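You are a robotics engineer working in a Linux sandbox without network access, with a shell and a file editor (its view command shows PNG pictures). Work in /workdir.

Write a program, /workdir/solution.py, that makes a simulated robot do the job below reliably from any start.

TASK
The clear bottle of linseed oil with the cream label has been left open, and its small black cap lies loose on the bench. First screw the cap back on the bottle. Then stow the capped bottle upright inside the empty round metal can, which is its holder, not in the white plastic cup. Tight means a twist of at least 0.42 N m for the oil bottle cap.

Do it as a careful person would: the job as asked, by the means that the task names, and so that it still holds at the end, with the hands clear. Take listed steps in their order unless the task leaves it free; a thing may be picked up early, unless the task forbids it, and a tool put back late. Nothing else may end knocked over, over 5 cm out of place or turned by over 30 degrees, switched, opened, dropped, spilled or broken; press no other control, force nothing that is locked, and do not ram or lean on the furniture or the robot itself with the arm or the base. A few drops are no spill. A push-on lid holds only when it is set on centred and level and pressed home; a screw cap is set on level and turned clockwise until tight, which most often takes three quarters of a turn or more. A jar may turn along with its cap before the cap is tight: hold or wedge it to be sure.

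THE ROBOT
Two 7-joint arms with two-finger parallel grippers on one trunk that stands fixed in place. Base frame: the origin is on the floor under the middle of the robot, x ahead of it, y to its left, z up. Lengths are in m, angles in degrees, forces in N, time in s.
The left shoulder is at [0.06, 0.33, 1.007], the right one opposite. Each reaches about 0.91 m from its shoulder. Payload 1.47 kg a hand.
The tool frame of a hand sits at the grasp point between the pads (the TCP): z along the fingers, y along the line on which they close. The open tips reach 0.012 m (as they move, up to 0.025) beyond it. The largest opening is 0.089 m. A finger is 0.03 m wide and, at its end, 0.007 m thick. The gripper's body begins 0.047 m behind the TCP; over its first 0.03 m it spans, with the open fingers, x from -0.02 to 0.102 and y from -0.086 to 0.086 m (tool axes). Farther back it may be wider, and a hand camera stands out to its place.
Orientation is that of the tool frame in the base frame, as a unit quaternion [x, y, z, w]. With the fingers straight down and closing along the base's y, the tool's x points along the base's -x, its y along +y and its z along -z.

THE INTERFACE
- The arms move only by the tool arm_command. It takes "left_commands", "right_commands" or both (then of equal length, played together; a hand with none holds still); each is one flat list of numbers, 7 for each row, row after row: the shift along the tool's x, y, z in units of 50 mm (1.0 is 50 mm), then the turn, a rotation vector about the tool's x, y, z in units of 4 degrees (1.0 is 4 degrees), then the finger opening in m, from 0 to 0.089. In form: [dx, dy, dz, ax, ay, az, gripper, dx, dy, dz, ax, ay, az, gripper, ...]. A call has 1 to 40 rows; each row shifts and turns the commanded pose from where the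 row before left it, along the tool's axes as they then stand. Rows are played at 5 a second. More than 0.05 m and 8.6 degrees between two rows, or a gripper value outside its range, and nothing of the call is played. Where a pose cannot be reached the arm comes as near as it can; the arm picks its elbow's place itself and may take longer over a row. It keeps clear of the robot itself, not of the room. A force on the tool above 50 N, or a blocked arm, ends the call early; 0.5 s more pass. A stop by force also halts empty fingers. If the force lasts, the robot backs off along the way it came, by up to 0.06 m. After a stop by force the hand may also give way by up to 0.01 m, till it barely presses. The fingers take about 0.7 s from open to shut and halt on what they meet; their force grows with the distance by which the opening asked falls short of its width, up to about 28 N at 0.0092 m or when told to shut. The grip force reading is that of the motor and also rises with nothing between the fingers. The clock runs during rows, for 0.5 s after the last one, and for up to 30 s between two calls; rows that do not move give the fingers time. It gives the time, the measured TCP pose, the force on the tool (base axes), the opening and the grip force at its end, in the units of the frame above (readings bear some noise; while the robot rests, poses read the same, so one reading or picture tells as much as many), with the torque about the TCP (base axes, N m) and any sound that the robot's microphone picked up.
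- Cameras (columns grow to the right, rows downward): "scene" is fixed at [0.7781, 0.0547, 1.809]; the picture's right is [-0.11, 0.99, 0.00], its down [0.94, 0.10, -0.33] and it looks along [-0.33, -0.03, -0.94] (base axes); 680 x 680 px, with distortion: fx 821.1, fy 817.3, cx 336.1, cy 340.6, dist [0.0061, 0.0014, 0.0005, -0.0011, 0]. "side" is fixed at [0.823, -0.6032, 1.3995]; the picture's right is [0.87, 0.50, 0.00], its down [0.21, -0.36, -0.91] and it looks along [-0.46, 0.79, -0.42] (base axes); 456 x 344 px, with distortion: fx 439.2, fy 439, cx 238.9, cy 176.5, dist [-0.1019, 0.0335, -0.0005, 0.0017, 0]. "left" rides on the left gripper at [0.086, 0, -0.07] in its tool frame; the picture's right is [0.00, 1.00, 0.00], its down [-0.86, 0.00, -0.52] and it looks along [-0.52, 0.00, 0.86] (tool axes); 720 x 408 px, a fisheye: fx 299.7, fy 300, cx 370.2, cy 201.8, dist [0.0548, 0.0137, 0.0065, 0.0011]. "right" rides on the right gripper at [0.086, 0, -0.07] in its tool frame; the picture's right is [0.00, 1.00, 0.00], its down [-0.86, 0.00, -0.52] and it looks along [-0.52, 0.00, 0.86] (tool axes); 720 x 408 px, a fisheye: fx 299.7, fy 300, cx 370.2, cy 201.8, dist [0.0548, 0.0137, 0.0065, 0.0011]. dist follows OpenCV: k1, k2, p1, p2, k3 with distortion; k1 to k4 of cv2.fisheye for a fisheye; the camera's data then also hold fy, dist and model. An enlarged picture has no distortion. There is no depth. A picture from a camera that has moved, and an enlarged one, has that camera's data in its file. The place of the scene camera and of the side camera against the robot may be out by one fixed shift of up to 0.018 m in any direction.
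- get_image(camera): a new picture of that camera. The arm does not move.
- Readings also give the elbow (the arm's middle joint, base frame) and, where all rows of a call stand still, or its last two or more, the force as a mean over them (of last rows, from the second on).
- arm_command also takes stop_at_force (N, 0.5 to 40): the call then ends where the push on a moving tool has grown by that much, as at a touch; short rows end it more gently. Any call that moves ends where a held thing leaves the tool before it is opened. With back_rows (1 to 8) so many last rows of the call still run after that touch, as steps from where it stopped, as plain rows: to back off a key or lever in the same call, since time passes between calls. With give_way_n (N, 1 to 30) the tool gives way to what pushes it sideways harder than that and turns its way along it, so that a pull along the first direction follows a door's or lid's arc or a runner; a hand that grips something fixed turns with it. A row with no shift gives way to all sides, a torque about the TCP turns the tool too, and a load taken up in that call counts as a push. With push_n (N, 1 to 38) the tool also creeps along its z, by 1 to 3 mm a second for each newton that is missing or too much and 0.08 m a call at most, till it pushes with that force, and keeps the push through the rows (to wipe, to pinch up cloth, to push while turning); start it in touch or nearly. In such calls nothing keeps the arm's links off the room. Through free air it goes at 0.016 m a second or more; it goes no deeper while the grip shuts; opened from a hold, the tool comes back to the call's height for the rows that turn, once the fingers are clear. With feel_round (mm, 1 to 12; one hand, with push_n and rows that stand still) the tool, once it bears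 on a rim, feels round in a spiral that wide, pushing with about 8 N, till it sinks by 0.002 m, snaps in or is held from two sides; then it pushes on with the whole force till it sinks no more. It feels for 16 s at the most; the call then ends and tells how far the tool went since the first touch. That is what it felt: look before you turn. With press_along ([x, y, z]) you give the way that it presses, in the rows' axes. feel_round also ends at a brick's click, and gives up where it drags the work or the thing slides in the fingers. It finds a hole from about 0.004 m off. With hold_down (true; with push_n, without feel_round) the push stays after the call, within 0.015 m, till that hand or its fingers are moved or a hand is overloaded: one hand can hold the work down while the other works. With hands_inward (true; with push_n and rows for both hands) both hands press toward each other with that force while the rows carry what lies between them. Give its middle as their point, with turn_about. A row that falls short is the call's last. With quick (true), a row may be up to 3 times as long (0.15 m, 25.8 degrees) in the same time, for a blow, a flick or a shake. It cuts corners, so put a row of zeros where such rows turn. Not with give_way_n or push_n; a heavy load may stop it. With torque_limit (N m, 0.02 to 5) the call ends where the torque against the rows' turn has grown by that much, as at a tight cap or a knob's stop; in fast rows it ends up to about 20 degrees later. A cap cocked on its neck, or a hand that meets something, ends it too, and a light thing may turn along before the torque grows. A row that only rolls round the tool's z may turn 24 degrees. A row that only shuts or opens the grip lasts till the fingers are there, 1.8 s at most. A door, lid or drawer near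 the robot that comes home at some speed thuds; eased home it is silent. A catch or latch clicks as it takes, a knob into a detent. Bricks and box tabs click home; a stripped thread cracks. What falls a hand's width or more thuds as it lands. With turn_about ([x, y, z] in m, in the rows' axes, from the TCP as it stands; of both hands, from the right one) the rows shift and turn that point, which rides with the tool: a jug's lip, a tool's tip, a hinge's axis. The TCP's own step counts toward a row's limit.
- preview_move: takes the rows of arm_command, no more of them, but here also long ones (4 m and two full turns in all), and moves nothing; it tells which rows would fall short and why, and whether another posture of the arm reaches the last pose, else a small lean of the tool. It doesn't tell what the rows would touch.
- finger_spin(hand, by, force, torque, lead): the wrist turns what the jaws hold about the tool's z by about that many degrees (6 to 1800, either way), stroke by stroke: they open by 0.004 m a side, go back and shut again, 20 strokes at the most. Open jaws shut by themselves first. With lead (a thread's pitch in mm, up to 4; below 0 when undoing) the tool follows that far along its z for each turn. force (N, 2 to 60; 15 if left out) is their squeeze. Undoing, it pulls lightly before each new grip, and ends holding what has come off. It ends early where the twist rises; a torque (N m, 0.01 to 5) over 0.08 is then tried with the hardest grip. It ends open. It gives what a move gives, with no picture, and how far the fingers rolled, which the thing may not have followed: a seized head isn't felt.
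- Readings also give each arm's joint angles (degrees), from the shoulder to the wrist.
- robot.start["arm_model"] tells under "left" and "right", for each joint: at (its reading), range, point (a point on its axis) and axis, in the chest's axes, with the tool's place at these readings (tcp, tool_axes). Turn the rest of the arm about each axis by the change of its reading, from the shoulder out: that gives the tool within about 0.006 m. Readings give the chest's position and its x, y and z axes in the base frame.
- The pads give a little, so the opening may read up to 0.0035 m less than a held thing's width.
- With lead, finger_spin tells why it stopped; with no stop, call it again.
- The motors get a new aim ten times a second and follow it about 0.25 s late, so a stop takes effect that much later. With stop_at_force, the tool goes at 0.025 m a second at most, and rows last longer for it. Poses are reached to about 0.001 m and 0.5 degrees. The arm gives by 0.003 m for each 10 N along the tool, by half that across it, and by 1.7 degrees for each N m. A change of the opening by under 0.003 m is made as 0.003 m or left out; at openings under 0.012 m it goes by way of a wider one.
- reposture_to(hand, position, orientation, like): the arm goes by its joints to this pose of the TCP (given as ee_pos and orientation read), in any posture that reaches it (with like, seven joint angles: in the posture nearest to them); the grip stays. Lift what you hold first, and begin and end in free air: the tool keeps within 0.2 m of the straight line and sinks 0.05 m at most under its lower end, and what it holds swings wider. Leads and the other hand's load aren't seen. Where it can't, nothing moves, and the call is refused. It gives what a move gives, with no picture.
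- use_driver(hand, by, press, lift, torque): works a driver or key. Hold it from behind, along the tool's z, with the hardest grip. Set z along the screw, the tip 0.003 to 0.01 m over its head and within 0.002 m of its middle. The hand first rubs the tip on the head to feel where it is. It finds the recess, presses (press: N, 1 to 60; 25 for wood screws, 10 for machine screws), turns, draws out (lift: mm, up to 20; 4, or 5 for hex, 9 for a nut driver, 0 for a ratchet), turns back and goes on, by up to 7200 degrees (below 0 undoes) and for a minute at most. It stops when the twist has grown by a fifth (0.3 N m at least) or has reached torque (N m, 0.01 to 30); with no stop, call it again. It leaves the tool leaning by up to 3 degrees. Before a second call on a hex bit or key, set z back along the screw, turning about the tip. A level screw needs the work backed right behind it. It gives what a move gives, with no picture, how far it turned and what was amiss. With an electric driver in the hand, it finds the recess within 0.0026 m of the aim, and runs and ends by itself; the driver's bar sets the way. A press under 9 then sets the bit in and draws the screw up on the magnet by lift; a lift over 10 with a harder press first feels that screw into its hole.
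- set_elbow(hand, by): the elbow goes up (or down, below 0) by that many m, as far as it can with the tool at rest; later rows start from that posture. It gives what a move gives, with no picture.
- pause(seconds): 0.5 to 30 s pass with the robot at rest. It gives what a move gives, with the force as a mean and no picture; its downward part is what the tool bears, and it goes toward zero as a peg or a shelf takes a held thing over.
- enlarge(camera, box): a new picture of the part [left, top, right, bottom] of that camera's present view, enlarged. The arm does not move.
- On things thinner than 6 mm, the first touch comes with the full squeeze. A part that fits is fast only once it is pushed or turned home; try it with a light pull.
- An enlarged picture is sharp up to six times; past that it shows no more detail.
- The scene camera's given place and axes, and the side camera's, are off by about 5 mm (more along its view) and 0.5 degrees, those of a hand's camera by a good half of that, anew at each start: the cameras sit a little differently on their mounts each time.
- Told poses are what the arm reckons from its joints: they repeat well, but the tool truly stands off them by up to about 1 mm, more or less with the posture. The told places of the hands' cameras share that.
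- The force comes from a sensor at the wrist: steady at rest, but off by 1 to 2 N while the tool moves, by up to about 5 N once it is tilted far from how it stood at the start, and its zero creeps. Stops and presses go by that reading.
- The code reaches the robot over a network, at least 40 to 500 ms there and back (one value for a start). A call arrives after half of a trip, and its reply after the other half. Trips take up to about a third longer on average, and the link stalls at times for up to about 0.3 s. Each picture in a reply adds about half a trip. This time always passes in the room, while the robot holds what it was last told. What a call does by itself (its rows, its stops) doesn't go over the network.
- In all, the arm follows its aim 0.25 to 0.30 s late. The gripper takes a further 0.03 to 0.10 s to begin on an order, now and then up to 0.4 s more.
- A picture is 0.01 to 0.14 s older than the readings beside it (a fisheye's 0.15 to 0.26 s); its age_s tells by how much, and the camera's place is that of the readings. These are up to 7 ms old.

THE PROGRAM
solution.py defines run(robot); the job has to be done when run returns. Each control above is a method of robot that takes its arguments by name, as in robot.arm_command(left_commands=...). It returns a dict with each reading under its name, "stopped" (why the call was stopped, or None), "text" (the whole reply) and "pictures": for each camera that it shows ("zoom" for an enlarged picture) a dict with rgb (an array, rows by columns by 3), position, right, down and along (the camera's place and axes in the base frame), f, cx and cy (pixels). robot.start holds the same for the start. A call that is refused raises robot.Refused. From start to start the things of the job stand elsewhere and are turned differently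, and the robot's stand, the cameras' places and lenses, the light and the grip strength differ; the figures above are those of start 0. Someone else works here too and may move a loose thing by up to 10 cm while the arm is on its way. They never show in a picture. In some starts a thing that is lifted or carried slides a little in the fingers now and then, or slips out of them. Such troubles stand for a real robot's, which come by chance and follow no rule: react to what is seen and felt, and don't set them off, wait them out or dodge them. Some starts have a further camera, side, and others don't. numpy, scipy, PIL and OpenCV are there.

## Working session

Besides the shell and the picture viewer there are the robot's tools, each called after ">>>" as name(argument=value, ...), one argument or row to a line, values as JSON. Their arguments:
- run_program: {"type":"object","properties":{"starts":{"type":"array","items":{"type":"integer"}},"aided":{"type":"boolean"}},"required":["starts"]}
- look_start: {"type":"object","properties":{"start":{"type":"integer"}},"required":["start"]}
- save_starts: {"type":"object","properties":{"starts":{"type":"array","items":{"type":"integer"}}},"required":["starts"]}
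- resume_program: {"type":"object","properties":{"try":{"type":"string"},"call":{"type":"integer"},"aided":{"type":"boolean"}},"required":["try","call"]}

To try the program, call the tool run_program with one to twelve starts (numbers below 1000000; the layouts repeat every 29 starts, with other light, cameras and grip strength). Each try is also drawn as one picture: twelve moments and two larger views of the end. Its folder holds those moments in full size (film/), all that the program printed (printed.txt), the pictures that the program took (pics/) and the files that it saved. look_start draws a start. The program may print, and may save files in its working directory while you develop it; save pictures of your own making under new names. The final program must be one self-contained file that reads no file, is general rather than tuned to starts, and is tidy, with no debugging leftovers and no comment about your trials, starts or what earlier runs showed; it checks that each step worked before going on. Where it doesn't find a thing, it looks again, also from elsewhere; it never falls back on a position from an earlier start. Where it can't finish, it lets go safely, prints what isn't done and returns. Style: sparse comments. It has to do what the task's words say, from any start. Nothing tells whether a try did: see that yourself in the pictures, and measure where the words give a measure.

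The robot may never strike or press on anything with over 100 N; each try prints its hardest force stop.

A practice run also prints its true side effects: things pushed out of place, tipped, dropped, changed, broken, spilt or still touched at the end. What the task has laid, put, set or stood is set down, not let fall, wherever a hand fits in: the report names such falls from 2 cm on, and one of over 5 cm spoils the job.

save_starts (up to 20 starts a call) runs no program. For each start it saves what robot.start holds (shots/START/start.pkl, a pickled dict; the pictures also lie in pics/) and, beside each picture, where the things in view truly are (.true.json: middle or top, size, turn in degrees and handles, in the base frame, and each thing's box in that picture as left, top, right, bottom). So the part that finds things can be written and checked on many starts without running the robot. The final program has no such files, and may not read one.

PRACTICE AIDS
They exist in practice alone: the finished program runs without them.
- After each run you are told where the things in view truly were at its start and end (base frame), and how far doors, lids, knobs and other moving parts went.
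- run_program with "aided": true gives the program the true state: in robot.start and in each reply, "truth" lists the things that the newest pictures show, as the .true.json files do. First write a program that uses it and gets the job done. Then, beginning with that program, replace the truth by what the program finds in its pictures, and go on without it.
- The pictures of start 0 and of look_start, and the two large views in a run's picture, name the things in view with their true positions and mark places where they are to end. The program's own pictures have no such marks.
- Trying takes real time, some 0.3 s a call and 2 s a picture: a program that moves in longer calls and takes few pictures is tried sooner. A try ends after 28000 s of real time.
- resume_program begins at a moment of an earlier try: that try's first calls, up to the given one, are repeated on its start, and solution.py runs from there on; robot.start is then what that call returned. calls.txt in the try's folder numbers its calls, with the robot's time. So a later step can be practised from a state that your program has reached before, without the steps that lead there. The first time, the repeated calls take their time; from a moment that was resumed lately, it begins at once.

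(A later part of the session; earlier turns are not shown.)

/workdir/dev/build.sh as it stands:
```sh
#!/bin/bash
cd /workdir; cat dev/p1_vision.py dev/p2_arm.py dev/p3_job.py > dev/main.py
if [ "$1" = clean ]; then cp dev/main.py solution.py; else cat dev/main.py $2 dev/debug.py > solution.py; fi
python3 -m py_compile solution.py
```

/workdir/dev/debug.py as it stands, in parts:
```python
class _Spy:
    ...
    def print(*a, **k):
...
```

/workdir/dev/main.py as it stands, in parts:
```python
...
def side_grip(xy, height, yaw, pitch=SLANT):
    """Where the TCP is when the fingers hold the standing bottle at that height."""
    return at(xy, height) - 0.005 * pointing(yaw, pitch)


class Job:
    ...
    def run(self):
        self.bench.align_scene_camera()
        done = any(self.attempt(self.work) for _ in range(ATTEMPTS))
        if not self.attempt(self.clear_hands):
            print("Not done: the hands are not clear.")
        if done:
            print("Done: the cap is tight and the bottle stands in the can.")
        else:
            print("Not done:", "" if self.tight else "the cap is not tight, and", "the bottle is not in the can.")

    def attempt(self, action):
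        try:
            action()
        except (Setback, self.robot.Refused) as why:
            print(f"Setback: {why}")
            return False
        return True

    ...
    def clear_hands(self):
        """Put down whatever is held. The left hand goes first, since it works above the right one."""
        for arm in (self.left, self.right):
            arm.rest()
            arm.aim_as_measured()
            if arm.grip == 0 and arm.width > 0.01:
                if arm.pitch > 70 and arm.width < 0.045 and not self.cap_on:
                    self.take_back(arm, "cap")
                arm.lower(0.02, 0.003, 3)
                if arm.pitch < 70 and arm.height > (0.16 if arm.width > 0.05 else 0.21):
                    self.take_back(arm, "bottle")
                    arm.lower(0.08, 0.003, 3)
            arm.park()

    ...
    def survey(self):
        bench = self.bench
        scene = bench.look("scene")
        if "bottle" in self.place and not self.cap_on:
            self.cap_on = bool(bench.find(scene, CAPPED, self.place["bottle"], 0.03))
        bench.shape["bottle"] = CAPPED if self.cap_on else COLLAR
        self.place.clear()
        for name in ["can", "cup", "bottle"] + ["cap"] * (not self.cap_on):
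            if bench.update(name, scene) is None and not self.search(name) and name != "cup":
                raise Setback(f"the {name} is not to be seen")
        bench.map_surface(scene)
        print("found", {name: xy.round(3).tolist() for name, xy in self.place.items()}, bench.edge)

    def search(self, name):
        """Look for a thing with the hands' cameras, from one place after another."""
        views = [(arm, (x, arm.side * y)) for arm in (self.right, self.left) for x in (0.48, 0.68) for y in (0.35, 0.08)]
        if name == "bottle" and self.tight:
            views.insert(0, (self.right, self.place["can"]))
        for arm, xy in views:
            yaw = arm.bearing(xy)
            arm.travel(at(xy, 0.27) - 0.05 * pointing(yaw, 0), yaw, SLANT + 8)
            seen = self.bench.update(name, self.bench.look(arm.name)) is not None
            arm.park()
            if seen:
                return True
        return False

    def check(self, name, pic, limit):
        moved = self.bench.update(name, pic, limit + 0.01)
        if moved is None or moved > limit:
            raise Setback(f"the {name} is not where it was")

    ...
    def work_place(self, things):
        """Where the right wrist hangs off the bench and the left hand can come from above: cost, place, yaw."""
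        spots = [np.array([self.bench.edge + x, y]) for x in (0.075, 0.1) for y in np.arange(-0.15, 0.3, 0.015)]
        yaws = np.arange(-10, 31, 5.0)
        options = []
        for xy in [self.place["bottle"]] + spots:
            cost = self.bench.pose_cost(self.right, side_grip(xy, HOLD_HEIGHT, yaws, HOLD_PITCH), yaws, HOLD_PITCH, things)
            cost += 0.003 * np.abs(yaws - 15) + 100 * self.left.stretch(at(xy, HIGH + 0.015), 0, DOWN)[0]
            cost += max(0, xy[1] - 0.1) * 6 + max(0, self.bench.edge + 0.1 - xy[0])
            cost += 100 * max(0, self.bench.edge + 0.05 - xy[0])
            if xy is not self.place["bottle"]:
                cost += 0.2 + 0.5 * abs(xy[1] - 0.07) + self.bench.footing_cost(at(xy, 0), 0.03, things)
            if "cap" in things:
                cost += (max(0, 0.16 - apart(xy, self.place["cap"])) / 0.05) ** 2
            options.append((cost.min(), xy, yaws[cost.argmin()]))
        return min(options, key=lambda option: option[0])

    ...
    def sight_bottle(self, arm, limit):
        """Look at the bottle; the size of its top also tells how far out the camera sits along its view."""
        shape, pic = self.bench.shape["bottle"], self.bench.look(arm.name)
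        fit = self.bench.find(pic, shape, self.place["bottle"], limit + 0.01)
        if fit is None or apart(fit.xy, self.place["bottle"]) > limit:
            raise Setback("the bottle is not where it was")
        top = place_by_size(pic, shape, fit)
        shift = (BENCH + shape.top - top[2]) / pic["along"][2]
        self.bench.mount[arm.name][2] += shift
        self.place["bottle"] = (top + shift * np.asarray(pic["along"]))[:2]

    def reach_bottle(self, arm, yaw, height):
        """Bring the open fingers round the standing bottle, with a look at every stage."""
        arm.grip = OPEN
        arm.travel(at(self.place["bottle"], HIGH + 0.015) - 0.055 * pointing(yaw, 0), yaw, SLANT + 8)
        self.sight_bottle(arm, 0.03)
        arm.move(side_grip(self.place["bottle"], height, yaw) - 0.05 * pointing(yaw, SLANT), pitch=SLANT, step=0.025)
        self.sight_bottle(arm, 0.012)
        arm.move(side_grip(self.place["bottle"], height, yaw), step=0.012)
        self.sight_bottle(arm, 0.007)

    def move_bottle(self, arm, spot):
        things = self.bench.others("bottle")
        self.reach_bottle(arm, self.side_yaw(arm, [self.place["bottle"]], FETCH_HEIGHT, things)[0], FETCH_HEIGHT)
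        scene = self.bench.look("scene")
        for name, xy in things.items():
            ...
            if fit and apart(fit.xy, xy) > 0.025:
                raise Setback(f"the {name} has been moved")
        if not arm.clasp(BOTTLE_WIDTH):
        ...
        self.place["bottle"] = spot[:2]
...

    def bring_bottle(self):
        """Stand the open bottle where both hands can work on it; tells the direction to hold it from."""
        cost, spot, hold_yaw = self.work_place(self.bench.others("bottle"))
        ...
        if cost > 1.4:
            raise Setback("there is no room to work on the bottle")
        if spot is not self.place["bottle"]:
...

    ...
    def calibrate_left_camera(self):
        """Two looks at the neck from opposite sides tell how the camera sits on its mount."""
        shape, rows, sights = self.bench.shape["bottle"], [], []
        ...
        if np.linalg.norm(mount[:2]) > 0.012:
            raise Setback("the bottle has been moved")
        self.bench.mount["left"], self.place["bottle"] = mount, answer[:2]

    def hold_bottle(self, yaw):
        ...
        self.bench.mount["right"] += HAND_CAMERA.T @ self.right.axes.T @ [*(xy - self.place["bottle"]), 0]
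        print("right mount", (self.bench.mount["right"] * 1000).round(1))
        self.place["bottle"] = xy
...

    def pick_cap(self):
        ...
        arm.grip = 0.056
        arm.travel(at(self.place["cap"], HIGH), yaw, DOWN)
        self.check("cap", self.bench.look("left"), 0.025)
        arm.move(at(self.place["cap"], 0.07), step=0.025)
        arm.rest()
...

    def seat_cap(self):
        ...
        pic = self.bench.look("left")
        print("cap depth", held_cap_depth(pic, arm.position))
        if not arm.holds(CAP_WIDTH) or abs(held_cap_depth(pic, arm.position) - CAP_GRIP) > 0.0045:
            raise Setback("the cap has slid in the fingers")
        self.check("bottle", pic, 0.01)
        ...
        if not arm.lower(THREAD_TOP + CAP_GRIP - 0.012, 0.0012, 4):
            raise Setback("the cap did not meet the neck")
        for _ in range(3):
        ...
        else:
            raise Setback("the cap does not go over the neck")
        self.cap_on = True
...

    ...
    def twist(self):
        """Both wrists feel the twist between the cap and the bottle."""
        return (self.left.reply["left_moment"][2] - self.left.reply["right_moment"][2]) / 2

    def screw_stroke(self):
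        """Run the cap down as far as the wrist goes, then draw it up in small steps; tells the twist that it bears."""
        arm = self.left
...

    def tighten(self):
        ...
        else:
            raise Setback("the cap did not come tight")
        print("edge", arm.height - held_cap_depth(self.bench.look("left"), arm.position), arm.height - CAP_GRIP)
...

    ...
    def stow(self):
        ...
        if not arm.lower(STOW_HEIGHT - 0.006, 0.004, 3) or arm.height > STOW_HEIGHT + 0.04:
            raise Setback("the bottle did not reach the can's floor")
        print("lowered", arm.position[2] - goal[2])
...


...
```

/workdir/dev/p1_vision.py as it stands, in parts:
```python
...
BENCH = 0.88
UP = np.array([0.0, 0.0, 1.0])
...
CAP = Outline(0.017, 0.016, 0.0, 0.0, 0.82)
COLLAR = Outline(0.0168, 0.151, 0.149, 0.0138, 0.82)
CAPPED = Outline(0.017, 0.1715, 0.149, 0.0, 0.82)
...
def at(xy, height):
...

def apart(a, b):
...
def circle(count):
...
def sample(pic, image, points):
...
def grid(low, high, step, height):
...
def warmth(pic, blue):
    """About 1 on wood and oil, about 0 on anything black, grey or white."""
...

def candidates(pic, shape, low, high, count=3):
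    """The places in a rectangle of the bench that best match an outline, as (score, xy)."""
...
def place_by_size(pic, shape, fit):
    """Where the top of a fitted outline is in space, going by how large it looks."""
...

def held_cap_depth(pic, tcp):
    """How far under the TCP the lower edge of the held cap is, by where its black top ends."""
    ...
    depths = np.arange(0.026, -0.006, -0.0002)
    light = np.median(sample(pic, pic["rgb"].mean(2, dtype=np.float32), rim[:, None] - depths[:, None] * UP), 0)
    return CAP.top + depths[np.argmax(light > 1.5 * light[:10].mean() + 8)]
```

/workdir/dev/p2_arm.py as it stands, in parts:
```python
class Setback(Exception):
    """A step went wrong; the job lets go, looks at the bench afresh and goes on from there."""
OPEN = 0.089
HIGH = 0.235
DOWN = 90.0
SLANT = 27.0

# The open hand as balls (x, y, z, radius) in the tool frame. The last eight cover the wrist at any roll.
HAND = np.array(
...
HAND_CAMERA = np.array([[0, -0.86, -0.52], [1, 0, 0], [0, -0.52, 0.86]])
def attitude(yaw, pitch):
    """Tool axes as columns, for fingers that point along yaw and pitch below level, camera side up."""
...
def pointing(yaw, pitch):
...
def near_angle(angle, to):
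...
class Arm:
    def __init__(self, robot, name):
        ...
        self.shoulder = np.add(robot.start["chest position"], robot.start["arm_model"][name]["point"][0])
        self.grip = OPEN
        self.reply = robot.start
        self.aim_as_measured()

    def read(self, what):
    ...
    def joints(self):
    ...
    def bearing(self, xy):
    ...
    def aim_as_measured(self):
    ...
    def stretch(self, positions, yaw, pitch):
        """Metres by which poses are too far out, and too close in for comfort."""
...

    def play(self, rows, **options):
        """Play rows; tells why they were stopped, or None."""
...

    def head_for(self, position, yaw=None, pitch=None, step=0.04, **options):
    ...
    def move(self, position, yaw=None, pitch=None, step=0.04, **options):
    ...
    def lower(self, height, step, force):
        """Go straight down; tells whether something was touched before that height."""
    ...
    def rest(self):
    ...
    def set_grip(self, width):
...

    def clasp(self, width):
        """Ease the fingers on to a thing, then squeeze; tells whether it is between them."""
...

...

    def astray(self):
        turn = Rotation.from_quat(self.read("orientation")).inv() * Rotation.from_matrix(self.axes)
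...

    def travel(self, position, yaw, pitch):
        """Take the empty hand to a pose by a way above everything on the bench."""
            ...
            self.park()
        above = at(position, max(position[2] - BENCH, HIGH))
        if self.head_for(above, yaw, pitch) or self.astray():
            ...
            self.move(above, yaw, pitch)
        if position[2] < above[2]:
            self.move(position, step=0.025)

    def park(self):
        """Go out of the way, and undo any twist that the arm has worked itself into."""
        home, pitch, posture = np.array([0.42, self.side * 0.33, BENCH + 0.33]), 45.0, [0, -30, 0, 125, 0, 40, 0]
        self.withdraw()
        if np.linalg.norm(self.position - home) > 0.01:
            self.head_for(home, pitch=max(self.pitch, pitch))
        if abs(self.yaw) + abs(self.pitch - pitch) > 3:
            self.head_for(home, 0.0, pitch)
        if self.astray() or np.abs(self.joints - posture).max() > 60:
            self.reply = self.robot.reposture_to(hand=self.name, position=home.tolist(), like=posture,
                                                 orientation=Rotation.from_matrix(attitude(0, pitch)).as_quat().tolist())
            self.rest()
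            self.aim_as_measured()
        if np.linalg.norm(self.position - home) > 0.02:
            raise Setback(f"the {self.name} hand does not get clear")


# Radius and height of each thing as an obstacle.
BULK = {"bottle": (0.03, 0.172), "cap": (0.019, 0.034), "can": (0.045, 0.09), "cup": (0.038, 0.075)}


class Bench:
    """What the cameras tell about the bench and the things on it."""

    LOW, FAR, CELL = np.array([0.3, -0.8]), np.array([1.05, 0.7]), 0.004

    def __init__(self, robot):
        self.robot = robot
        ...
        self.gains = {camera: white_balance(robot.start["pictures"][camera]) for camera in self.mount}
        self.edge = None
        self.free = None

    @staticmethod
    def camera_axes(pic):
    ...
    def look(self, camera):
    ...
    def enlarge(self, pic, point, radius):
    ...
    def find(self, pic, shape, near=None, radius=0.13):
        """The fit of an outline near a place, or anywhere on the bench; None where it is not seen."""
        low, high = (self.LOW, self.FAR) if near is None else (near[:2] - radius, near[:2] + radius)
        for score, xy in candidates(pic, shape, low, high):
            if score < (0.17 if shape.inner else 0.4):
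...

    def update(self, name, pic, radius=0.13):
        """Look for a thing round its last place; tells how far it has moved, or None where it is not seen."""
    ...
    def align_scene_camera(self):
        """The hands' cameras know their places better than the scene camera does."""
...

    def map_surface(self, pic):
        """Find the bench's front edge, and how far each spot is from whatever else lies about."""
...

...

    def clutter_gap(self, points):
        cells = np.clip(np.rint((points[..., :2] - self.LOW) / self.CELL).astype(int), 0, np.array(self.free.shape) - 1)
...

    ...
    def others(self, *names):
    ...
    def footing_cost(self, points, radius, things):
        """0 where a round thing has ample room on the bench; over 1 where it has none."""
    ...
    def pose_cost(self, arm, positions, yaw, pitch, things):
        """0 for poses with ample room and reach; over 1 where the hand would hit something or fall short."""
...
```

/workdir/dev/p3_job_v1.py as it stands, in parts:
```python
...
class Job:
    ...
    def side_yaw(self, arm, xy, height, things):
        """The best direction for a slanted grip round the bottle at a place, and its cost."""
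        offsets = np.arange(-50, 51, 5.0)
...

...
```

```bash
cd /workdir; python3 - <<'E'
p='/workdir/dev/p1_vision.py'; s=open(p).read()
s=s.replace('''def held_cap_depth(pic, tcp):''','''def lying_cap(pic, near, height):
    """Place and heading of the axis of a cap on its side, which is an oblong from straight above; or None."""
    points = grid(near - 0.05, near + 0.05, 0.001, height)
    dark = (sample(pic, warmth(pic, 0.55), points) < 0.4).astype(np.float32)
    offsets = grid((-0.025, -0.025), (0.0255, 0.0255), 0.001, 0)[..., :2]
    matches = []
    for x, y, _ in circle(120)[:60]:
        beyond = (np.abs(offsets @ [[x, -y], [y, x]]) - [CAP.top / 2, CAP.radius]).max(-1)
        body, margin = beyond < 0, (beyond >= 0) & (beyond < 0.003)
        _, score, _, (j, i) = cv2.minMaxLoc(cv2.filter2D(dark, -1, body / body.sum() - margin / margin.sum()))
        matches.append((score, np.degrees(np.arctan2(y, x)), points[i, j, :2]))
    score, heading, xy = max(matches)
    print("lying", score, heading, xy)
    return (xy, heading) if score > 0.6 else None


def held_cap_depth(pic, tcp):''')
s=s.replace("def candidates(pic, shape, low, high, count=3):","def candidates(pic, shape, low, high, count):")
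s=s.replace('pic["rgb"].mean(2, dtype=np.float32)','pic["rgb"].mean(2)')
open(p,'w').write(s)

p='/workdir/dev/p2_arm.py'; s=open(p).read()
s=s.replace('''SLANT = 27.0
''','''SLANT = 27.0
WIDTH = {"bottle": 0.0588, "cap": 0.0332}
''')
s=s.replace('''        self.grip = OPEN
        self.reply''','''        self.grip, self.load = OPEN, None
        self.reply''')
a=s.index('    def clasp('); b=s.index('    def astray(')
s=s[:a]+'''    def clasp(self, name):
        """Ease the fingers on to a thing, then squeeze."""
        self.load = name
        self.set_grip(WIDTH[name] + 0.006)
        self.set_grip(0.0)
        self.check_grip()

    def holds(self):
        return self.load is not None and abs(self.width - WIDTH[self.load]) < 0.0035

    def check_grip(self):
        if not self.holds():
            raise Setback(f"the {self.load} is not held as it should be")

    def let_go(self):
        if self.load:
            self.set_grip(OPEN if self.load == "bottle" or not self.holds() else self.width + 0.018)
            self.load = None

    def withdraw(self):
        """Open the fingers and take them up and away from what they were round."""
        self.let_go()
        if self.height < HIGH - 0.01:
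            if self.pitch < 70:
                self.move(self.aim - 0.05 * pointing(self.yaw, self.pitch), step=0.015)
            self.move(at(self.aim, max(self.height, HIGH)), pitch=np.clip(self.pitch, SLANT, DOWN), step=0.025)

'''+s[b:]
a=s.index('    def park('); b=s.index('# Radius and height of each')
s=s[:a]+'''    def park(self):
        """Go out of the way, and undo any twist that the arm has worked itself into."""
        home, pitch = at((0.42, self.side * 0.33), 0.33), 45.0
        self.withdraw()
        self.grip = OPEN
        if np.linalg.norm(self.position - home) > 0.01:
            self.head_for(home, pitch=max(self.pitch, pitch))
        if abs(self.yaw) + abs(self.pitch - pitch) > 3:
            self.head_for(home, 0.0, pitch)
        if self.astray() or np.abs(self.joints - EASY_POSTURE).max() > 60:
            self.untwist([home + [x, 0, z] for x in (0, 0.05, 0.1) for z in (0, -0.04)], attitude(0, pitch))
        if np.linalg.norm(self.position - home) > 0.02:
            self.move(home)

    def untwist(self, positions, axes):
        for position in positions:
            try:
                self.robot.reposture_to(hand=self.name, position=position.tolist(), like=EASY_POSTURE,
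                                        orientation=Rotation.from_matrix(axes).as_quat().tolist())
                break
            except self.robot.Refused:
                continue
        self.rest()
        self.aim_as_measured()


'''+s[b:]
s=s.replace('''WIDTH = {"bottle": 0.0588, "cap": 0.0332}
''','''WIDTH = {"bottle": 0.0588, "cap": 0.0332}
EASY_POSTURE = [0, -30, 0, 125, 0, 40, 0]
''')
s=s.replace("for score, xy in candidates(pic, shape, low, high):","for score, xy in candidates(pic, shape, low, high, 6 if near is None else 3):")
s=s.replace('''        self.edge = None
        self.free = None
''','''        self.cells = grid(self.LOW, self.FAR, self.CELL, 0.0)
        self.edge = self.free = self.bare = None
''')
a=s.index('    def map_surface('); b=s.index('    def clutter_gap(')
s=s[:a]+'''    def plan_view(self, pic):
        return sample(pic, cv2.GaussianBlur(pic["rgb"], (0, 0), 1.0), self.cells)

    def covered(self, pic):
        """The cells of the bench that the known things hide from a camera."""
        hidden = np.zeros(self.cells.shape[:2], bool)
        for name, xy in self.place.items():
            radius, height = BULK[name]
            for level in np.linspace(0, height, 6):
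                ray = pic["position"] + (self.cells - pic["position"]) * (1 - level / (pic["position"][2] - BENCH))
                hidden |= np.linalg.norm(ray[..., :2] - xy, axis=-1) < radius + 0.012
        return hidden

    def map_surface(self, pic):
        """Find the bench's front edge, how it looks bare, and how far each spot is from whatever else lies about."""
        warm = sample(pic, warmth(pic, 0.8), self.cells)
        rise = np.nansum(np.clip(warm[4:] - warm[:-4], -0.5, 0.8), axis=1)
        self.edge = self.cells[2 + np.argmax(ndimage.gaussian_filter1d(rise, 1)), 0, 0]

        rgb, covered = self.plan_view(pic), self.covered(pic)
        self.bare = cv2.inpaint(np.nan_to_num(rgb).clip(0, 255).astype(np.uint8), np.uint8(covered), 5, cv2.INPAINT_TELEA)
        tint = -np.diff(rgb, axis=-1) / (rgb.sum(-1, keepdims=True) + 30)
        wood = np.median(tint[warm > 0.6], 0)
        other = (np.linalg.norm(tint - wood, axis=-1) > 0.7 * np.linalg.norm(wood)) & (rgb[..., 0] < 230)
        other = ndimage.binary_opening(other & ~covered & (self.cells[..., 0] > self.edge + 0.02), np.ones((6, 6)))
        self.free = ndimage.distance_transform_edt(~other) * self.CELL if other.any() else np.ones(other.shape)

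    def new_patches(self, pic):
        """Where something has come to lie on the bare bench: the middle and the darkest spot of each patch."""
        loss = np.log((self.bare + 20.0) / (self.plan_view(pic).clip(0, 255) + 20))
        loss = np.nan_to_num(loss - np.nanmedian(loss))
        loss[self.covered(pic) | (self.cells[..., 0] < self.edge)] = 0
        labels, count = ndimage.label(ndimage.binary_opening(np.abs(loss).max(-1) > 0.2))
        darker = ndimage.uniform_filter(loss[..., 0], 4)
        patches = sorted((labels == 1 + i for i in range(count)), key=lambda patch: -np.sum(darker[patch] ** 3))
        return [(self.cells[patch].mean(0)[:2], self.cells[patch][darker[patch].argmax(), :2]) for patch in patches[:3]]

'''+s[b:]
open(p,'w').write(s)
E
cat > dev/p3_job.py <<'E'


FETCH_HEIGHT, HOLD_HEIGHT, STOW_HEIGHT = 0.098, 0.078, 0.108
HOLD_PITCH = 9.0
LEAN = 30.0                 # how far past upright the hand leans before it tips a thing up
CAP_GRIP = 0.027            # TCP over the cap's lower edge; the fingertips end 3 mm above it
LYING_GRIP = 0.031          # TCP over the bench, round a thing that is to be tipped up
NECK_TOP, THREAD_TOP = 0.168, 0.159
WOUND_UP = 150.0            # turn of the left wrist that leaves it room for a long clockwise stroke
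TIGHT, TWIST_AIM = 0.42, 0.6
ATTEMPTS = 12


def side_grip(xy, height, yaw, pitch=SLANT):
    """Where the TCP is when the fingers hold the standing bottle at that height."""
    return at(xy, height) - 0.005 * pointing(yaw, pitch)


class Job:
    def __init__(self, robot):
        self.robot = robot
        self.left, self.right = Arm(robot, "left"), Arm(robot, "right")
        self.bench = Bench(robot)
        self.place = self.bench.place
        self.lying = {}
        self.cap_fell = self.cap_on = self.tight = self.set_down = False

    def run(self):
        self.bench.align_scene_camera()
        done = any(self.attempt(self.work) for _ in range(ATTEMPTS))
        if not any(self.attempt(self.clear_hands) for _ in range(3)):
            print("Not done: the hands are not clear.")
        if done:
            print("Done: the cap is tight and the bottle stands in the can.")
        elif self.tight:
            print("Not done: the cap is tight, but the bottle is not known to stand in the can.")
        else:
            print("Not done: the cap is not tight, and the bottle is not in the can.")

    def attempt(self, action):
        try:
            action()
        except (Setback, self.robot.Refused) as why:
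            print(f"Setback: {why}")
            return False
        return True

    def work(self):
        self.clear_hands()
        self.survey()
        if "bottle" in self.lying:
            self.stand_bottle_up()
        if not self.tight:
            self.hold_bottle(self.bring_bottle())
            if not self.cap_on:
                self.pick_cap()
                self.seat_cap()
            self.tighten()
        self.stow()

    def clear_hands(self):
        """Put down whatever is held. The left hand goes first, since it works above the right one."""
        for arm in (self.left, self.right):
            arm.rest()
            arm.aim_as_measured()
            self.cap_fell |= arm.load == "cap" and not arm.holds()
            if arm.load and arm.width > 0.01:
                if arm.load == "cap" and not self.cap_on:
                    self.take_back(arm)
                arm.lower(0.02, 0.003, 3)
                if arm.load == "bottle" and arm.height > (0.16 if arm.holds() else 0.21):
                    self.take_back(arm)
                    arm.lower(0.08, 0.003, 3)
            arm.park()

    def take_back(self, arm):
        if arm.height > 0.1:
            arm.move(at(arm.aim, max(arm.height + 0.02, HIGH)), step=0.01)
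            arm.move(at(self.place[arm.load], arm.height), step=0.02)

    # Finding things

    def survey(self):
        bench = self.bench
        scene = bench.look("scene")
        if "bottle" in self.place and not self.tight:
            if bench.find(scene, COLLAR if self.cap_on else CAPPED, self.place["bottle"], 0.03):
                self.cap_on, self.cap_fell = not self.cap_on, True
        bench.shape["bottle"] = CAPPED if self.cap_on else COLLAR
        self.place.clear()
        self.lying.clear()
        for name in ["can", "cup", "bottle"] + ["cap"] * (not self.cap_on):
            found = bench.update(name, scene) is not None or self.find_fallen(name, scene) or self.search(name)
            if not found and name != "cup":
                raise Setback(f"the {name} is not to be seen")
        if not self.lying:
            bench.map_surface(scene)
        print("found", {name: xy.round(3).tolist() for name, xy in self.place.items()}, bench.edge, self.lying)

    def look_down(self, arm, xy, yaw):
        """A picture from straight above a place."""
        arm.grip = OPEN
        arm.travel(at(xy, HIGH + 0.015), yaw, 40.0)
        arm.rest()
        return self.bench.look(arm.name)

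    def find_fallen(self, name, scene):
        if self.bench.bare is None or name != ("bottle" if self.cap_on else "cap"):
            return False
        for middle, darkest in self.bench.new_patches(scene):
            arm = self.left if darkest[1] > 0 else self.right
            pic = self.look_down(arm, darkest, arm.bearing(darkest))
            upright = self.bench.update(name, pic) is not None
            lying = lying_cap(self.bench.enlarge(pic, at(darkest, 0), 0.06), darkest, WIDTH[name] / 2)
            arm.park()
            if upright:
                return True
            if lying:
                xy, heading = lying
                if name == "bottle":
                    heading += 180 * ((xy - middle) @ pointing(heading, 0)[:2] < 0)
                    xy = xy - (CAPPED.top - CAP.top / 2 - FETCH_HEIGHT) * pointing(heading, 0)[:2]
                self.place[name], self.lying[name] = xy, heading
                return True
        return False

    def search(self, name):
        """Look for a thing with the hands' cameras, from one place after another."""
        views = [(arm, (x, arm.side * y)) for x in (0.45, 0.63) for y in (0.08, 0.35) for arm in (self.right, self.left)]
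        if name == "bottle" and self.tight:
            views.insert(0, (self.right, self.place["can"] - [0.05, 0]))
        for arm, xy in views:
            seen = self.bench.update(name, self.look_down(arm, xy, arm.bearing(xy))) is not None
            arm.park()
            if seen:
                return True
        return False

    def check(self, name, pic, limit):
        moved = self.bench.update(name, pic, limit + 0.01)
        if moved is None or moved > limit:
            raise Setback(f"the {name} is not where it was")

    def sight_bottle(self, arm, limit):
        """Look at the bottle; the size of its top also tells how far out the camera sits along its view."""
        shape, pic = self.bench.shape["bottle"], self.bench.look(arm.name)
        fit = self.bench.find(pic, shape, self.place["bottle"], limit + 0.01)
        if fit is None or apart(fit.xy, self.place["bottle"]) > limit:
            raise Setback("the bottle is not where it was")
        top = place_by_size(pic, shape, fit)
        shift = (BENCH + shape.top - top[2]) / pic["along"][2]
        self.bench.mount[arm.name][2] += shift
        self.place["bottle"] = (top + shift * np.asarray(pic["along"]))[:2]

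    def calibrate_left_camera(self):
        """Two looks at the neck from opposite sides tell how the camera sits on its mount."""
        shape, rows, sights = self.bench.shape["bottle"], [], []
        for turn in (WOUND_UP - 190, WOUND_UP):
            xy = self.place["bottle"]
            self.left.travel(at(xy, HIGH), self.left.bearing(xy) + turn, DOWN)
            self.left.rest()
            pic = self.bench.look("left")
            fit = self.bench.find(pic, shape, xy, 0.03)
            if fit is None:
                raise Setback("the bottle is not where it was")
            sights.append(place_by_size(pic, shape, fit) - (BENCH + shape.top) * UP)
            rows.append(np.c_[np.eye(3)[:, :2], -self.bench.camera_axes(pic)])
        answer = np.linalg.lstsq(np.vstack(rows), np.concatenate(sights), rcond=None)[0]
        mount = self.bench.mount["left"] + answer[2:]
        print("mount", (mount * 1000).round(1), answer[:2])
        if np.linalg.norm(mount[:2]) > 0.012:
            raise Setback("the bottle has been moved")
        self.bench.mount["left"], self.place["bottle"] = mount, answer[:2]

    # Choosing grips and places

    def side_yaw(self, arm, xy, height, things):
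        """The best direction for a slanted grip round the bottle at a place, and its cost."""
        offsets = np.arange(-50, 51, 5.0)
        yaws = arm.bearing(xy) + offsets
        grips = np.array([side_grip(xy, height, yaws) - back * pointing(yaws, SLANT) for back in (0, 0.05)])
        cost = self.bench.pose_cost(arm, grips, yaws, SLANT, things) + 100 * arm.stretch(grips + 0.125 * UP, yaws, SLANT)[0]
        best = np.argmin(cost.max(0) + 0.002 * np.abs(offsets))
        return yaws[best], cost[:, best].max()

    def top_yaw(self, arm, xy, things, heading=None):
        """The best turn of the hand for a grip from above, across a heading if there is one, and its cost."""
        yaws = arm.bearing(xy) + np.arange(-140, 141, 10.0)
        if heading is not None:
            yaws = near_angle(heading + np.array([0, 180]), arm.bearing(xy))
        cost = self.bench.pose_cost(arm, at(xy, CAP_GRIP), yaws, DOWN, things)
        best = np.argmin(cost + 0.0005 * np.abs(yaws - 90) + (np.abs(yaws - arm.bearing(xy)) > 160))
        return yaws[best], cost[best]

    def work_place(self, things):
        """Where the right wrist hangs off the bench and the left hand can come from above: cost, place, yaw."""
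        spots = [np.array([self.bench.edge + x, y]) for x in (0.075, 0.1) for y in np.arange(-0.15, 0.3, 0.015)]
        yaws = np.arange(-10, 31, 5.0)
        options = []
        for xy in [self.place["bottle"]] + spots:
            cost = self.bench.pose_cost(self.right, side_grip(xy, HOLD_HEIGHT, yaws, HOLD_PITCH), yaws, HOLD_PITCH, things)
            cost += 0.003 * np.abs(yaws - 15) + 100 * self.left.stretch(at(xy, HIGH + 0.015), 0, DOWN)[0]
            cost += max(0, xy[1] - 0.1) * 6 + max(0, self.bench.edge + 0.1 - xy[0])
            cost += 100 * max(0, self.bench.edge + 0.06 - xy[0])
            if xy is not self.place["bottle"]:
                cost += 0.2 + 0.5 * abs(xy[1] - 0.07) + self.bench.footing_cost(at(xy, 0), 0.03, things)
            if "cap" in things:
                cost += (max(0, 0.16 - apart(xy, self.place["cap"])) / 0.05) ** 2
            options.append((cost.min(), xy, yaws[cost.argmin()]))
        return min(options, key=lambda option: option[0])

    def spot_beside_can(self):
        things = self.bench.others("bottle")
        spots = [at(self.place["can"], 0) + distance * way for distance in (0.11, 0.135) for way in circle(18)]
        spots = [spot for spot in spots if self.cap_on or apart(spot, self.place["cap"]) > 0.13]
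        return min(spots, key=lambda spot: (
            self.bench.footing_cost(spot, 0.035, things) + self.side_yaw(self.right, spot, FETCH_HEIGHT, things)[1]
            + apart(spot, self.place["bottle"]) + 2 * max(0, self.bench.edge + 0.14 - spot[0])))

    def tipping_place(self, arm, name):
        """A free place before the arm, and a direction, in which the hand can tip a thing up."""
        things, (radius, length) = self.bench.others(name), BULK[name]
        nearest = 0.25 if name == "cap" else -0.15
        spots = grid((self.bench.edge + 0.08, nearest), (self.bench.edge + 0.3, 0.45), 0.02, LYING_GRIP)
        spots = spots.reshape(-1, 1, 3) * [1, arm.side, 1]
        yaws = np.arange(-90, 91, 10.0)
        cost = 0.002 * np.abs(yaws) + 0.3 * np.linalg.norm(spots[..., :2] - self.place[name], axis=-1)
        cost += np.max([self.bench.pose_cost(arm, spots + lift * UP, yaws, pitch, things)
                        for lift, pitch in ((0.01, DOWN + LEAN), (0.2, DOWN), (length / 3, LEAN))], 0)
        cost += np.max([self.bench.footing_cost(spots + share * length * pointing(yaws, 0), radius, things)
                        for share in (-0.5, -0.1, 0.3)], 0)
        i, j = np.unravel_index(np.argmin(cost), cost.shape)
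        print("tipping", cost[i, j], spots[i, 0], yaws[j])
        return spots[i, 0], yaws[j]

    # Moving things about

    def carry(self, arm, goal, yaw):
        """Take a held thing to a goal just over the bench, round whatever is in the way, or else over it."""
        start, things = arm.aim, self.bench.others(arm.load)
        middle = (start + goal) / 2
        vias = grid(middle - 0.2, middle + 0.201, 0.025, middle[2] - BENCH).reshape(-1, 3)
        ways = np.concatenate([np.linspace(start, vias, 12, axis=1), np.linspace(vias, goal, 12, axis=1)], 1)
        cost = np.maximum(self.bench.footing_cost(ways, BULK[arm.load][0] + 0.005, things),
                          self.bench.pose_cost(arm, ways, np.linspace(arm.yaw, yaw, 24), arm.pitch, things))
        length = np.linalg.norm(vias - start, axis=1) + np.linalg.norm(vias - goal, axis=1)
        best = np.argmin(cost.max(1) + 2 * cost.mean(1) + 2 * length + 0.1 * np.linalg.norm(vias - middle, axis=1))
        over = cost[best].max() > max(1, cost[best, 0], cost[best, -1]) or "bottle" in self.lying
        print("carry", cost[best].max(), over, vias[best], goal, yaw)
        via, lift = (middle, 0.11 * UP) if over else (vias[best], 0.008 * UP)
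        arm.move(start + lift, step=0.01)
        arm.move(via + lift, (arm.yaw + yaw) / 2, step=0.015)
        arm.move(goal + lift, yaw, step=0.015)
        self.touch_down(arm, goal[2] - BENCH, 0.004 if over else 0.001)

    def touch_down(self, arm, height, step):
        if not arm.lower(height - 0.008, step, 3) or arm.height > height + 0.012:
            raise Setback(f"the {arm.load} did not come to rest on the bench")
        arm.check_grip()

    def reach_bottle(self, arm, yaw, height):
        """Bring the open fingers round the standing bottle, with a look at every stage."""
        arm.grip = OPEN
        arm.travel(at(self.place["bottle"], HIGH + 0.015) - 0.055 * pointing(yaw, 0), yaw, SLANT + 8)
        self.sight_bottle(arm, 0.03)
        arm.move(side_grip(self.place["bottle"], height, yaw) - 0.05 * pointing(yaw, SLANT), pitch=SLANT, step=0.025)
        self.sight_bottle(arm, 0.012)
        arm.move(side_grip(self.place["bottle"], height, yaw), step=0.012)
        self.sight_bottle(arm, 0.007)

    def move_bottle(self, arm, spot):
        things = self.bench.others("bottle")
        self.reach_bottle(arm, self.side_yaw(arm, self.place["bottle"], FETCH_HEIGHT, things)[0], FETCH_HEIGHT)
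        scene = self.bench.look("scene")
        for name, xy in things.items():
            fit = self.bench.find(scene, self.bench.shape[name], xy)
            if fit and apart(fit.xy, xy) > 0.025:
                raise Setback(f"the {name} has been moved")
        arm.clasp("bottle")
        yaw = self.side_yaw(arm, spot, FETCH_HEIGHT, things)[0]
        self.carry(arm, side_grip(spot, FETCH_HEIGHT, yaw), yaw)
        self.place["bottle"] = spot[:2]
        arm.withdraw()

    def pick_cap(self):
        arm = self.left
        yaw = self.top_yaw(arm, self.place["cap"], self.bench.others("cap"))[0]
        arm.grip = 0.056
        arm.hover(self.place["cap"], yaw)
        self.check("cap", self.bench.look("left"), 0.025)
        arm.move(at(self.place["cap"], 0.07), pitch=DOWN, step=0.025)
        arm.rest()
        self.check("cap", self.bench.look("left"), 0.012)
        arm.move(at(self.place["cap"], CAP_GRIP), step=0.005, stop_at_force=5)
        arm.clasp("cap")

    # Righting what has fallen

    def pick_lying(self, arm, name, yaw):
        arm.grip = WIDTH[name] + 0.03
        arm.hover(self.place[name], yaw)
        arm.move(at(self.place[name], 0.1), pitch=DOWN, step=0.025)
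        arm.move(at(self.place[name], LYING_GRIP), step=0.005, stop_at_force=5)
        arm.clasp(name)

    def tip_up(self, arm, name, ahead, height):
        """Grip a thing somewhat ahead of its place, and turn it by a quarter so that its far side comes up."""
        forward = pointing(arm.yaw, 0)
        grip = at(self.place[name], LYING_GRIP) + ahead * forward
        arm.let_go()
        arm.move(grip + 0.007 * UP, pitch=DOWN + LEAN, step=0.01)
        arm.move(grip, step=0.003, stop_at_force=8)
        arm.clasp(name)
        for turn in (10, 30, 60, 90):
            corner = height * np.sin(np.radians(turn)) + LYING_GRIP * np.cos(np.radians(turn))
            arm.move(at(grip, corner + 0.008), pitch=DOWN + LEAN - turn, step=0.01)
        self.touch_down(arm, height, 0.001)
        arm.let_go()
        self.place[name] = grip[:2]

    def turn_cap(self, half_height, half_length):
        self.tip_up(self.left, "cap", CAP_GRIP - half_length, CAP_GRIP)
        self.place["cap"] += (LYING_GRIP - half_height) * pointing(self.left.yaw, 0)[:2]

    def cap_is_open_upward(self):
        """Feel with a corner of the shut fingers whether the cap has its top up."""
        arm = self.left
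        arm.let_go()
        above = at(self.place["cap"], 0.055) - 0.007 * pointing(arm.yaw, 0)
        arm.move(above, pitch=45.0, step=0.01)
        arm.set_grip(0.0)
        touched = arm.lower(0.037, 0.001, 2.5)
        print("probe", touched, arm.height)
        arm.move(above, step=0.01)
        arm.set_grip(WIDTH["cap"] + 0.018)
        return not touched

    def set_cap_aside(self):
        """Lay the cap in a free place on the left, with its open side down."""
        arm, heading = self.left, self.lying.get("cap")
        if self.top_yaw(arm, self.place["cap"], {"bottle": self.place["bottle"]}, heading)[1] > 0.6:
            self.move_bottle(self.right, self.spot_beside_can())
            self.right.park()
        spot, yaw = self.tipping_place(arm, "cap")
        if heading is None:
            self.pick_cap()
        else:
            self.cap_fell = True
            self.pick_lying(arm, "cap", self.top_yaw(arm, self.place["cap"], self.bench.others("cap"), heading)[0])
        self.carry(arm, at(spot, arm.height), yaw)
        self.place["cap"] = spot[:2]
        if self.lying.pop("cap", None) is not None:
            self.turn_cap(CAP.radius, CAP.top / 2)
        if self.cap_fell and self.cap_is_open_upward():
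            self.turn_cap(CAP.top / 2, CAP.radius)
            self.turn_cap(CAP.radius, CAP.top / 2)
            if self.cap_is_open_upward():
                raise Setback("the cap did not turn over")
        self.cap_fell = False
        arm.park()

    def stand_bottle_up(self):
        xy = self.place["bottle"]
        arm = self.left if xy[1] > 0.05 else self.right
        self.pick_lying(arm, "bottle", near_angle(self.lying["bottle"], arm.bearing(xy)))
        spot, yaw = self.tipping_place(arm, "bottle")
        self.carry(arm, spot, yaw)
        self.place["bottle"] = spot[:2]
        self.tip_up(arm, "bottle", 0.0, FETCH_HEIGHT)
        del self.lying["bottle"]
        arm.park()

    # The steps of the job

    def bring_bottle(self):
        """Stand the open bottle where both hands can work on it; tells the direction to hold it from."""
        if not self.cap_on:
            cost = self.work_place(self.bench.others("bottle"))[0]
            in_the_way = cost > max(0.9, 0.1 + self.work_place(self.bench.others("bottle", "cap"))[0])
            if in_the_way or self.cap_fell or self.lying:
                self.set_cap_aside()
        things = self.bench.others("bottle")
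        cost, spot, hold_yaw = self.work_place(things)
        print("work", round(cost, 2), spot, hold_yaw)
        if cost > 1.4:
            raise Setback("there is no room to work on the bottle")
        if spot is not self.place["bottle"]:
            self.move_bottle(min((self.left, self.right), key=lambda arm: (
                self.side_yaw(arm, self.place["bottle"], FETCH_HEIGHT, things)[1] - 0.2 * arm.side)), spot)
            self.right.park()
        return hold_yaw

    def hold_bottle(self, yaw):
        self.calibrate_left_camera()
        xy = self.place["bottle"]
        self.left.travel(at((xy[0] - 0.05, xy[1] + 0.25), HIGH + 0.015), 100, DOWN)
        self.reach_bottle(self.right, yaw, STOW_HEIGHT)
        if apart(xy, self.place["bottle"]) > 0.012:
            raise Setback("the bottle has been moved")
        self.bench.mount["right"] += HAND_CAMERA.T @ self.right.axes.T @ [*(xy - self.place["bottle"]), 0]
        print("right mount", (self.bench.mount["right"] * 1000).round(1))
        self.place["bottle"] = xy
        self.right.move(side_grip(xy, HOLD_HEIGHT, yaw, HOLD_PITCH), pitch=HOLD_PITCH, step=0.004, stop_at_force=8)
        self.right.clasp("bottle")

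    def seat_cap(self):
        arm = self.left
        arm.move(at(arm.aim, HIGH), pitch=arm.pitch, step=0.03)
        arm.move(at(self.place["bottle"], HIGH), arm.bearing(self.place["bottle"]) + WOUND_UP, step=0.03)
        arm.rest()
        arm.check_grip()
        pic = self.bench.look("left")
        print("cap depth", held_cap_depth(pic, arm.position))
        if abs(held_cap_depth(pic, arm.position) - CAP_GRIP) > 0.0045:
            raise Setback("the cap has slid in the fingers")
        self.check("bottle", pic, 0.01)
        arm.move(at(self.place["bottle"], NECK_TOP + CAP_GRIP + 0.013), step=0.01)
        if not arm.lower(THREAD_TOP + CAP_GRIP - 0.012, 0.0012, 4):
            raise Setback("the cap did not meet the neck")
        for _ in range(3):
            lower_edge = arm.height - held_cap_depth(self.bench.look("left"), arm.position)
            print("edge", lower_edge, arm.height - CAP_GRIP)
            if arm.holds() and lower_edge < (THREAD_TOP + NECK_TOP) / 2:
                break
            arm.play([[0] * 6] * 10, push_n=8, feel_round=5)
        else:
            self.cap_fell = True
            raise Setback("the cap does not go over the neck")
        self.cap_on = True
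        self.bench.shape["bottle"] = CAPPED
        del self.place["cap"]

    def grip_cap_on_neck(self):
        arm, xy = self.left, self.place["bottle"]
        arm.withdraw()
        arm.grip = WIDTH["cap"] + 0.018
        arm.travel(at(xy, NECK_TOP + CAP_GRIP + 0.015), arm.bearing(xy) + WOUND_UP, DOWN)
        arm.move(at(xy, THREAD_TOP + CAP_GRIP - 0.002), step=0.004, stop_at_force=5)
        arm.clasp("cap")

    def twist(self):
        """Both wrists feel the twist between the cap and the bottle."""
        return (self.left.reply["left_moment"][2] - self.left.reply["right_moment"][2]) / 2

    def screw_stroke(self):
        """Run the cap down as far as the wrist goes, then draw it up in small steps; tells the twist that it bears."""
        arm = self.left
        arm.rest()
        zero = self.twist()
        arm.play([[0, 0, 0, 0, 0, 1.5]] * int((arm.joints[6] + 135) / 6), push_n=5, torque_limit=0.25)
        for _ in range(10):
            arm.play([[0, 0, 0, 0, 0, 0.75], [0] * 6])
            print("twist", round(self.twist() - zero, 2))
            if self.twist() - zero > TWIST_AIM:
                break
        arm.aim_as_measured()
        return self.twist() - zero

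    def tighten(self):
        arm = self.left
        for stroke in range(5):
            if stroke or not arm.holds() or abs(arm.height - THREAD_TOP - CAP_GRIP) > 0.0035:
                self.grip_cap_on_neck()
            if self.screw_stroke() > TIGHT + 0.06:
                break
        else:
            raise Setback("the cap did not come tight")
        print("edge", arm.height - held_cap_depth(self.bench.look("left"), arm.position), arm.height - CAP_GRIP)
        self.tight = True
        arm.park()
        self.right.withdraw()

    def stow(self):
        arm, bench = self.right, self.bench
        if apart(self.place["bottle"], self.place["can"]) > 0.18:
            self.move_bottle(arm, self.spot_beside_can())
        inside = apart(self.place["bottle"], self.place["can"]) < 0.035
        if inside and self.set_down:
            return
        self.set_down = False
        yaw, cost = self.side_yaw(arm, self.place["can"], STOW_HEIGHT, bench.others("bottle", "can"))
        print("can yaw", yaw, cost)
        arm.grip = OPEN
        arm.travel(at(self.place["can"], HIGH + 0.015) - 0.055 * pointing(yaw, 0), yaw, SLANT + 8)
        self.check("can", bench.look("right"), 0.03)
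        pick_yaw = yaw if inside else self.side_yaw(arm, self.place["bottle"], STOW_HEIGHT, bench.others("bottle"))[0]
        self.reach_bottle(arm, pick_yaw, STOW_HEIGHT)
        arm.clasp("bottle")
        goal, lift = side_grip(self.place["can"], STOW_HEIGHT, yaw), (0.015 if inside else 0.12) * UP
        arm.move(arm.aim + lift, step=0.02)
        arm.check_grip()
        arm.move(goal + lift, yaw, step=0.02)
        if not arm.lower(STOW_HEIGHT - 0.006, 0.004, 3) or arm.height > STOW_HEIGHT + 0.04:
            raise Setback("the bottle did not reach the can's floor")
        print("lowered", arm.position[2] - goal[2])
        self.set_down, self.place["bottle"] = True, self.place["can"]
        arm.withdraw()
        pic = bench.look("right")
        self.check("bottle", pic, 0.02)
        self.check("can", pic, 0.02)


def run(robot):
    Job(robot).run()
E
grep -n 'aim_as_measured' dev/p2_arm.py
```

```text
48:        self.aim_as_measured()
72:    def aim_as_measured(self):
94:                self.aim_as_measured()
117:            self.aim_as_measured()
120:            self.aim_as_measured()
172:            self.aim_as_measured()
201:        self.aim_as_measured()
```

```bash
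cd /workdir; python3 - <<'E'
p='/workdir/dev/p2_arm.py'; s=open(p).read()
s=s.replace('''    def play(self, rows''','''    def drawn_in(self, position, yaw, pitch):
        """A position, or the first one within reach on the level way from it toward the shoulder."""
        way = position - np.arange(0, 0.3, 0.005)[:, None] * pointing(self.bearing(position), 0)
        return way[np.argmin(self.stretch(way, yaw, pitch)[0])]

    def play(self, rows''')
s=s.replace('''            self.move(at(self.aim, max(self.height, HIGH)), pitch=np.clip(self.pitch, SLANT, DOWN), step=0.025)
''','''            pitch = np.clip(self.pitch, SLANT, DOWN)
            self.move(self.drawn_in(at(self.aim, max(self.height, HIGH)), self.yaw, pitch), pitch=pitch, step=0.025)
''')
s=s.replace("above = at(position, max(position[2] - BENCH, HIGH))","above = self.drawn_in(at(position, max(position[2] - BENCH, HIGH)), yaw, pitch)")
s=s.replace("if position[2] < above[2]:","if position[2] < above[2] - 0.001:")
open(p,'w').write(s)
p='/workdir/dev/p3_job.py'; s=open(p).read()
s=s.replace('arm.hover(self.place["cap"], yaw)','arm.travel(at(self.place["cap"], HIGH), yaw, DOWN)')
s=s.replace('0.07), pitch=DOWN, step','0.07), step')
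s=s.replace('''        arm.hover(self.place[name], yaw)
        arm.move(at(self.place[name], 0.1), pitch=DOWN, step=0.025)
''','''        arm.travel(at(self.place[name], 0.05 + WIDTH[name]), yaw, DOWN)
''')
s=s.replace("arm.move(start + lift, step=0.01)","arm.move(arm.drawn_in(start + lift, arm.yaw, arm.pitch), step=0.01)")
s=s.replace("pitch=arm.pitch, step=0.03","step=0.03")
open(p,'w').write(s)
E
cat > dev/x4.py <<'E'


def truth(robot):
    r = robot.get_image(camera="scene")
    return {t["name"].split()[-1]: (t["centre"], t.get("tilt")) for t in r["truth"]}


def run(robot):
    j = Job(robot); arm = j.left
    rng = np.random.default_rng(int(abs(robot.start["pictures"]["scene"]["position"][0]) * 1e4))
    j.bench.align_scene_camera()
    j.clear_hands(); j.survey()
    for k in range(3):
        j.pick_cap()
        arm.move(at(arm.aim, 0.1))
        yaw = rng.uniform(-40, 30)
        pitch = [10, 90, 15][k]
        xy = (j.bench.edge + rng.uniform(0.12, 0.16), 0.33)
        arm.move(at(xy, 0.2), yaw)
        arm.move(at(xy, [0.09, 0.2, 0.13][k]), yaw, pitch)
        arm.set_grip(0.06); arm.set_grip(0.0)
        def rec():
            j.clear_hands(); print("Dropped", truth(robot).get("cap")); j.survey(); j.set_cap_aside()
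        ok = any(j.attempt(rec) for _ in range(2))
        print("After", ok, truth(robot).get("cap"), j.place.get("cap"))
        if not ok: break
E
dev/build.sh dbg dev/x4.py
```

```text
(no output)
```

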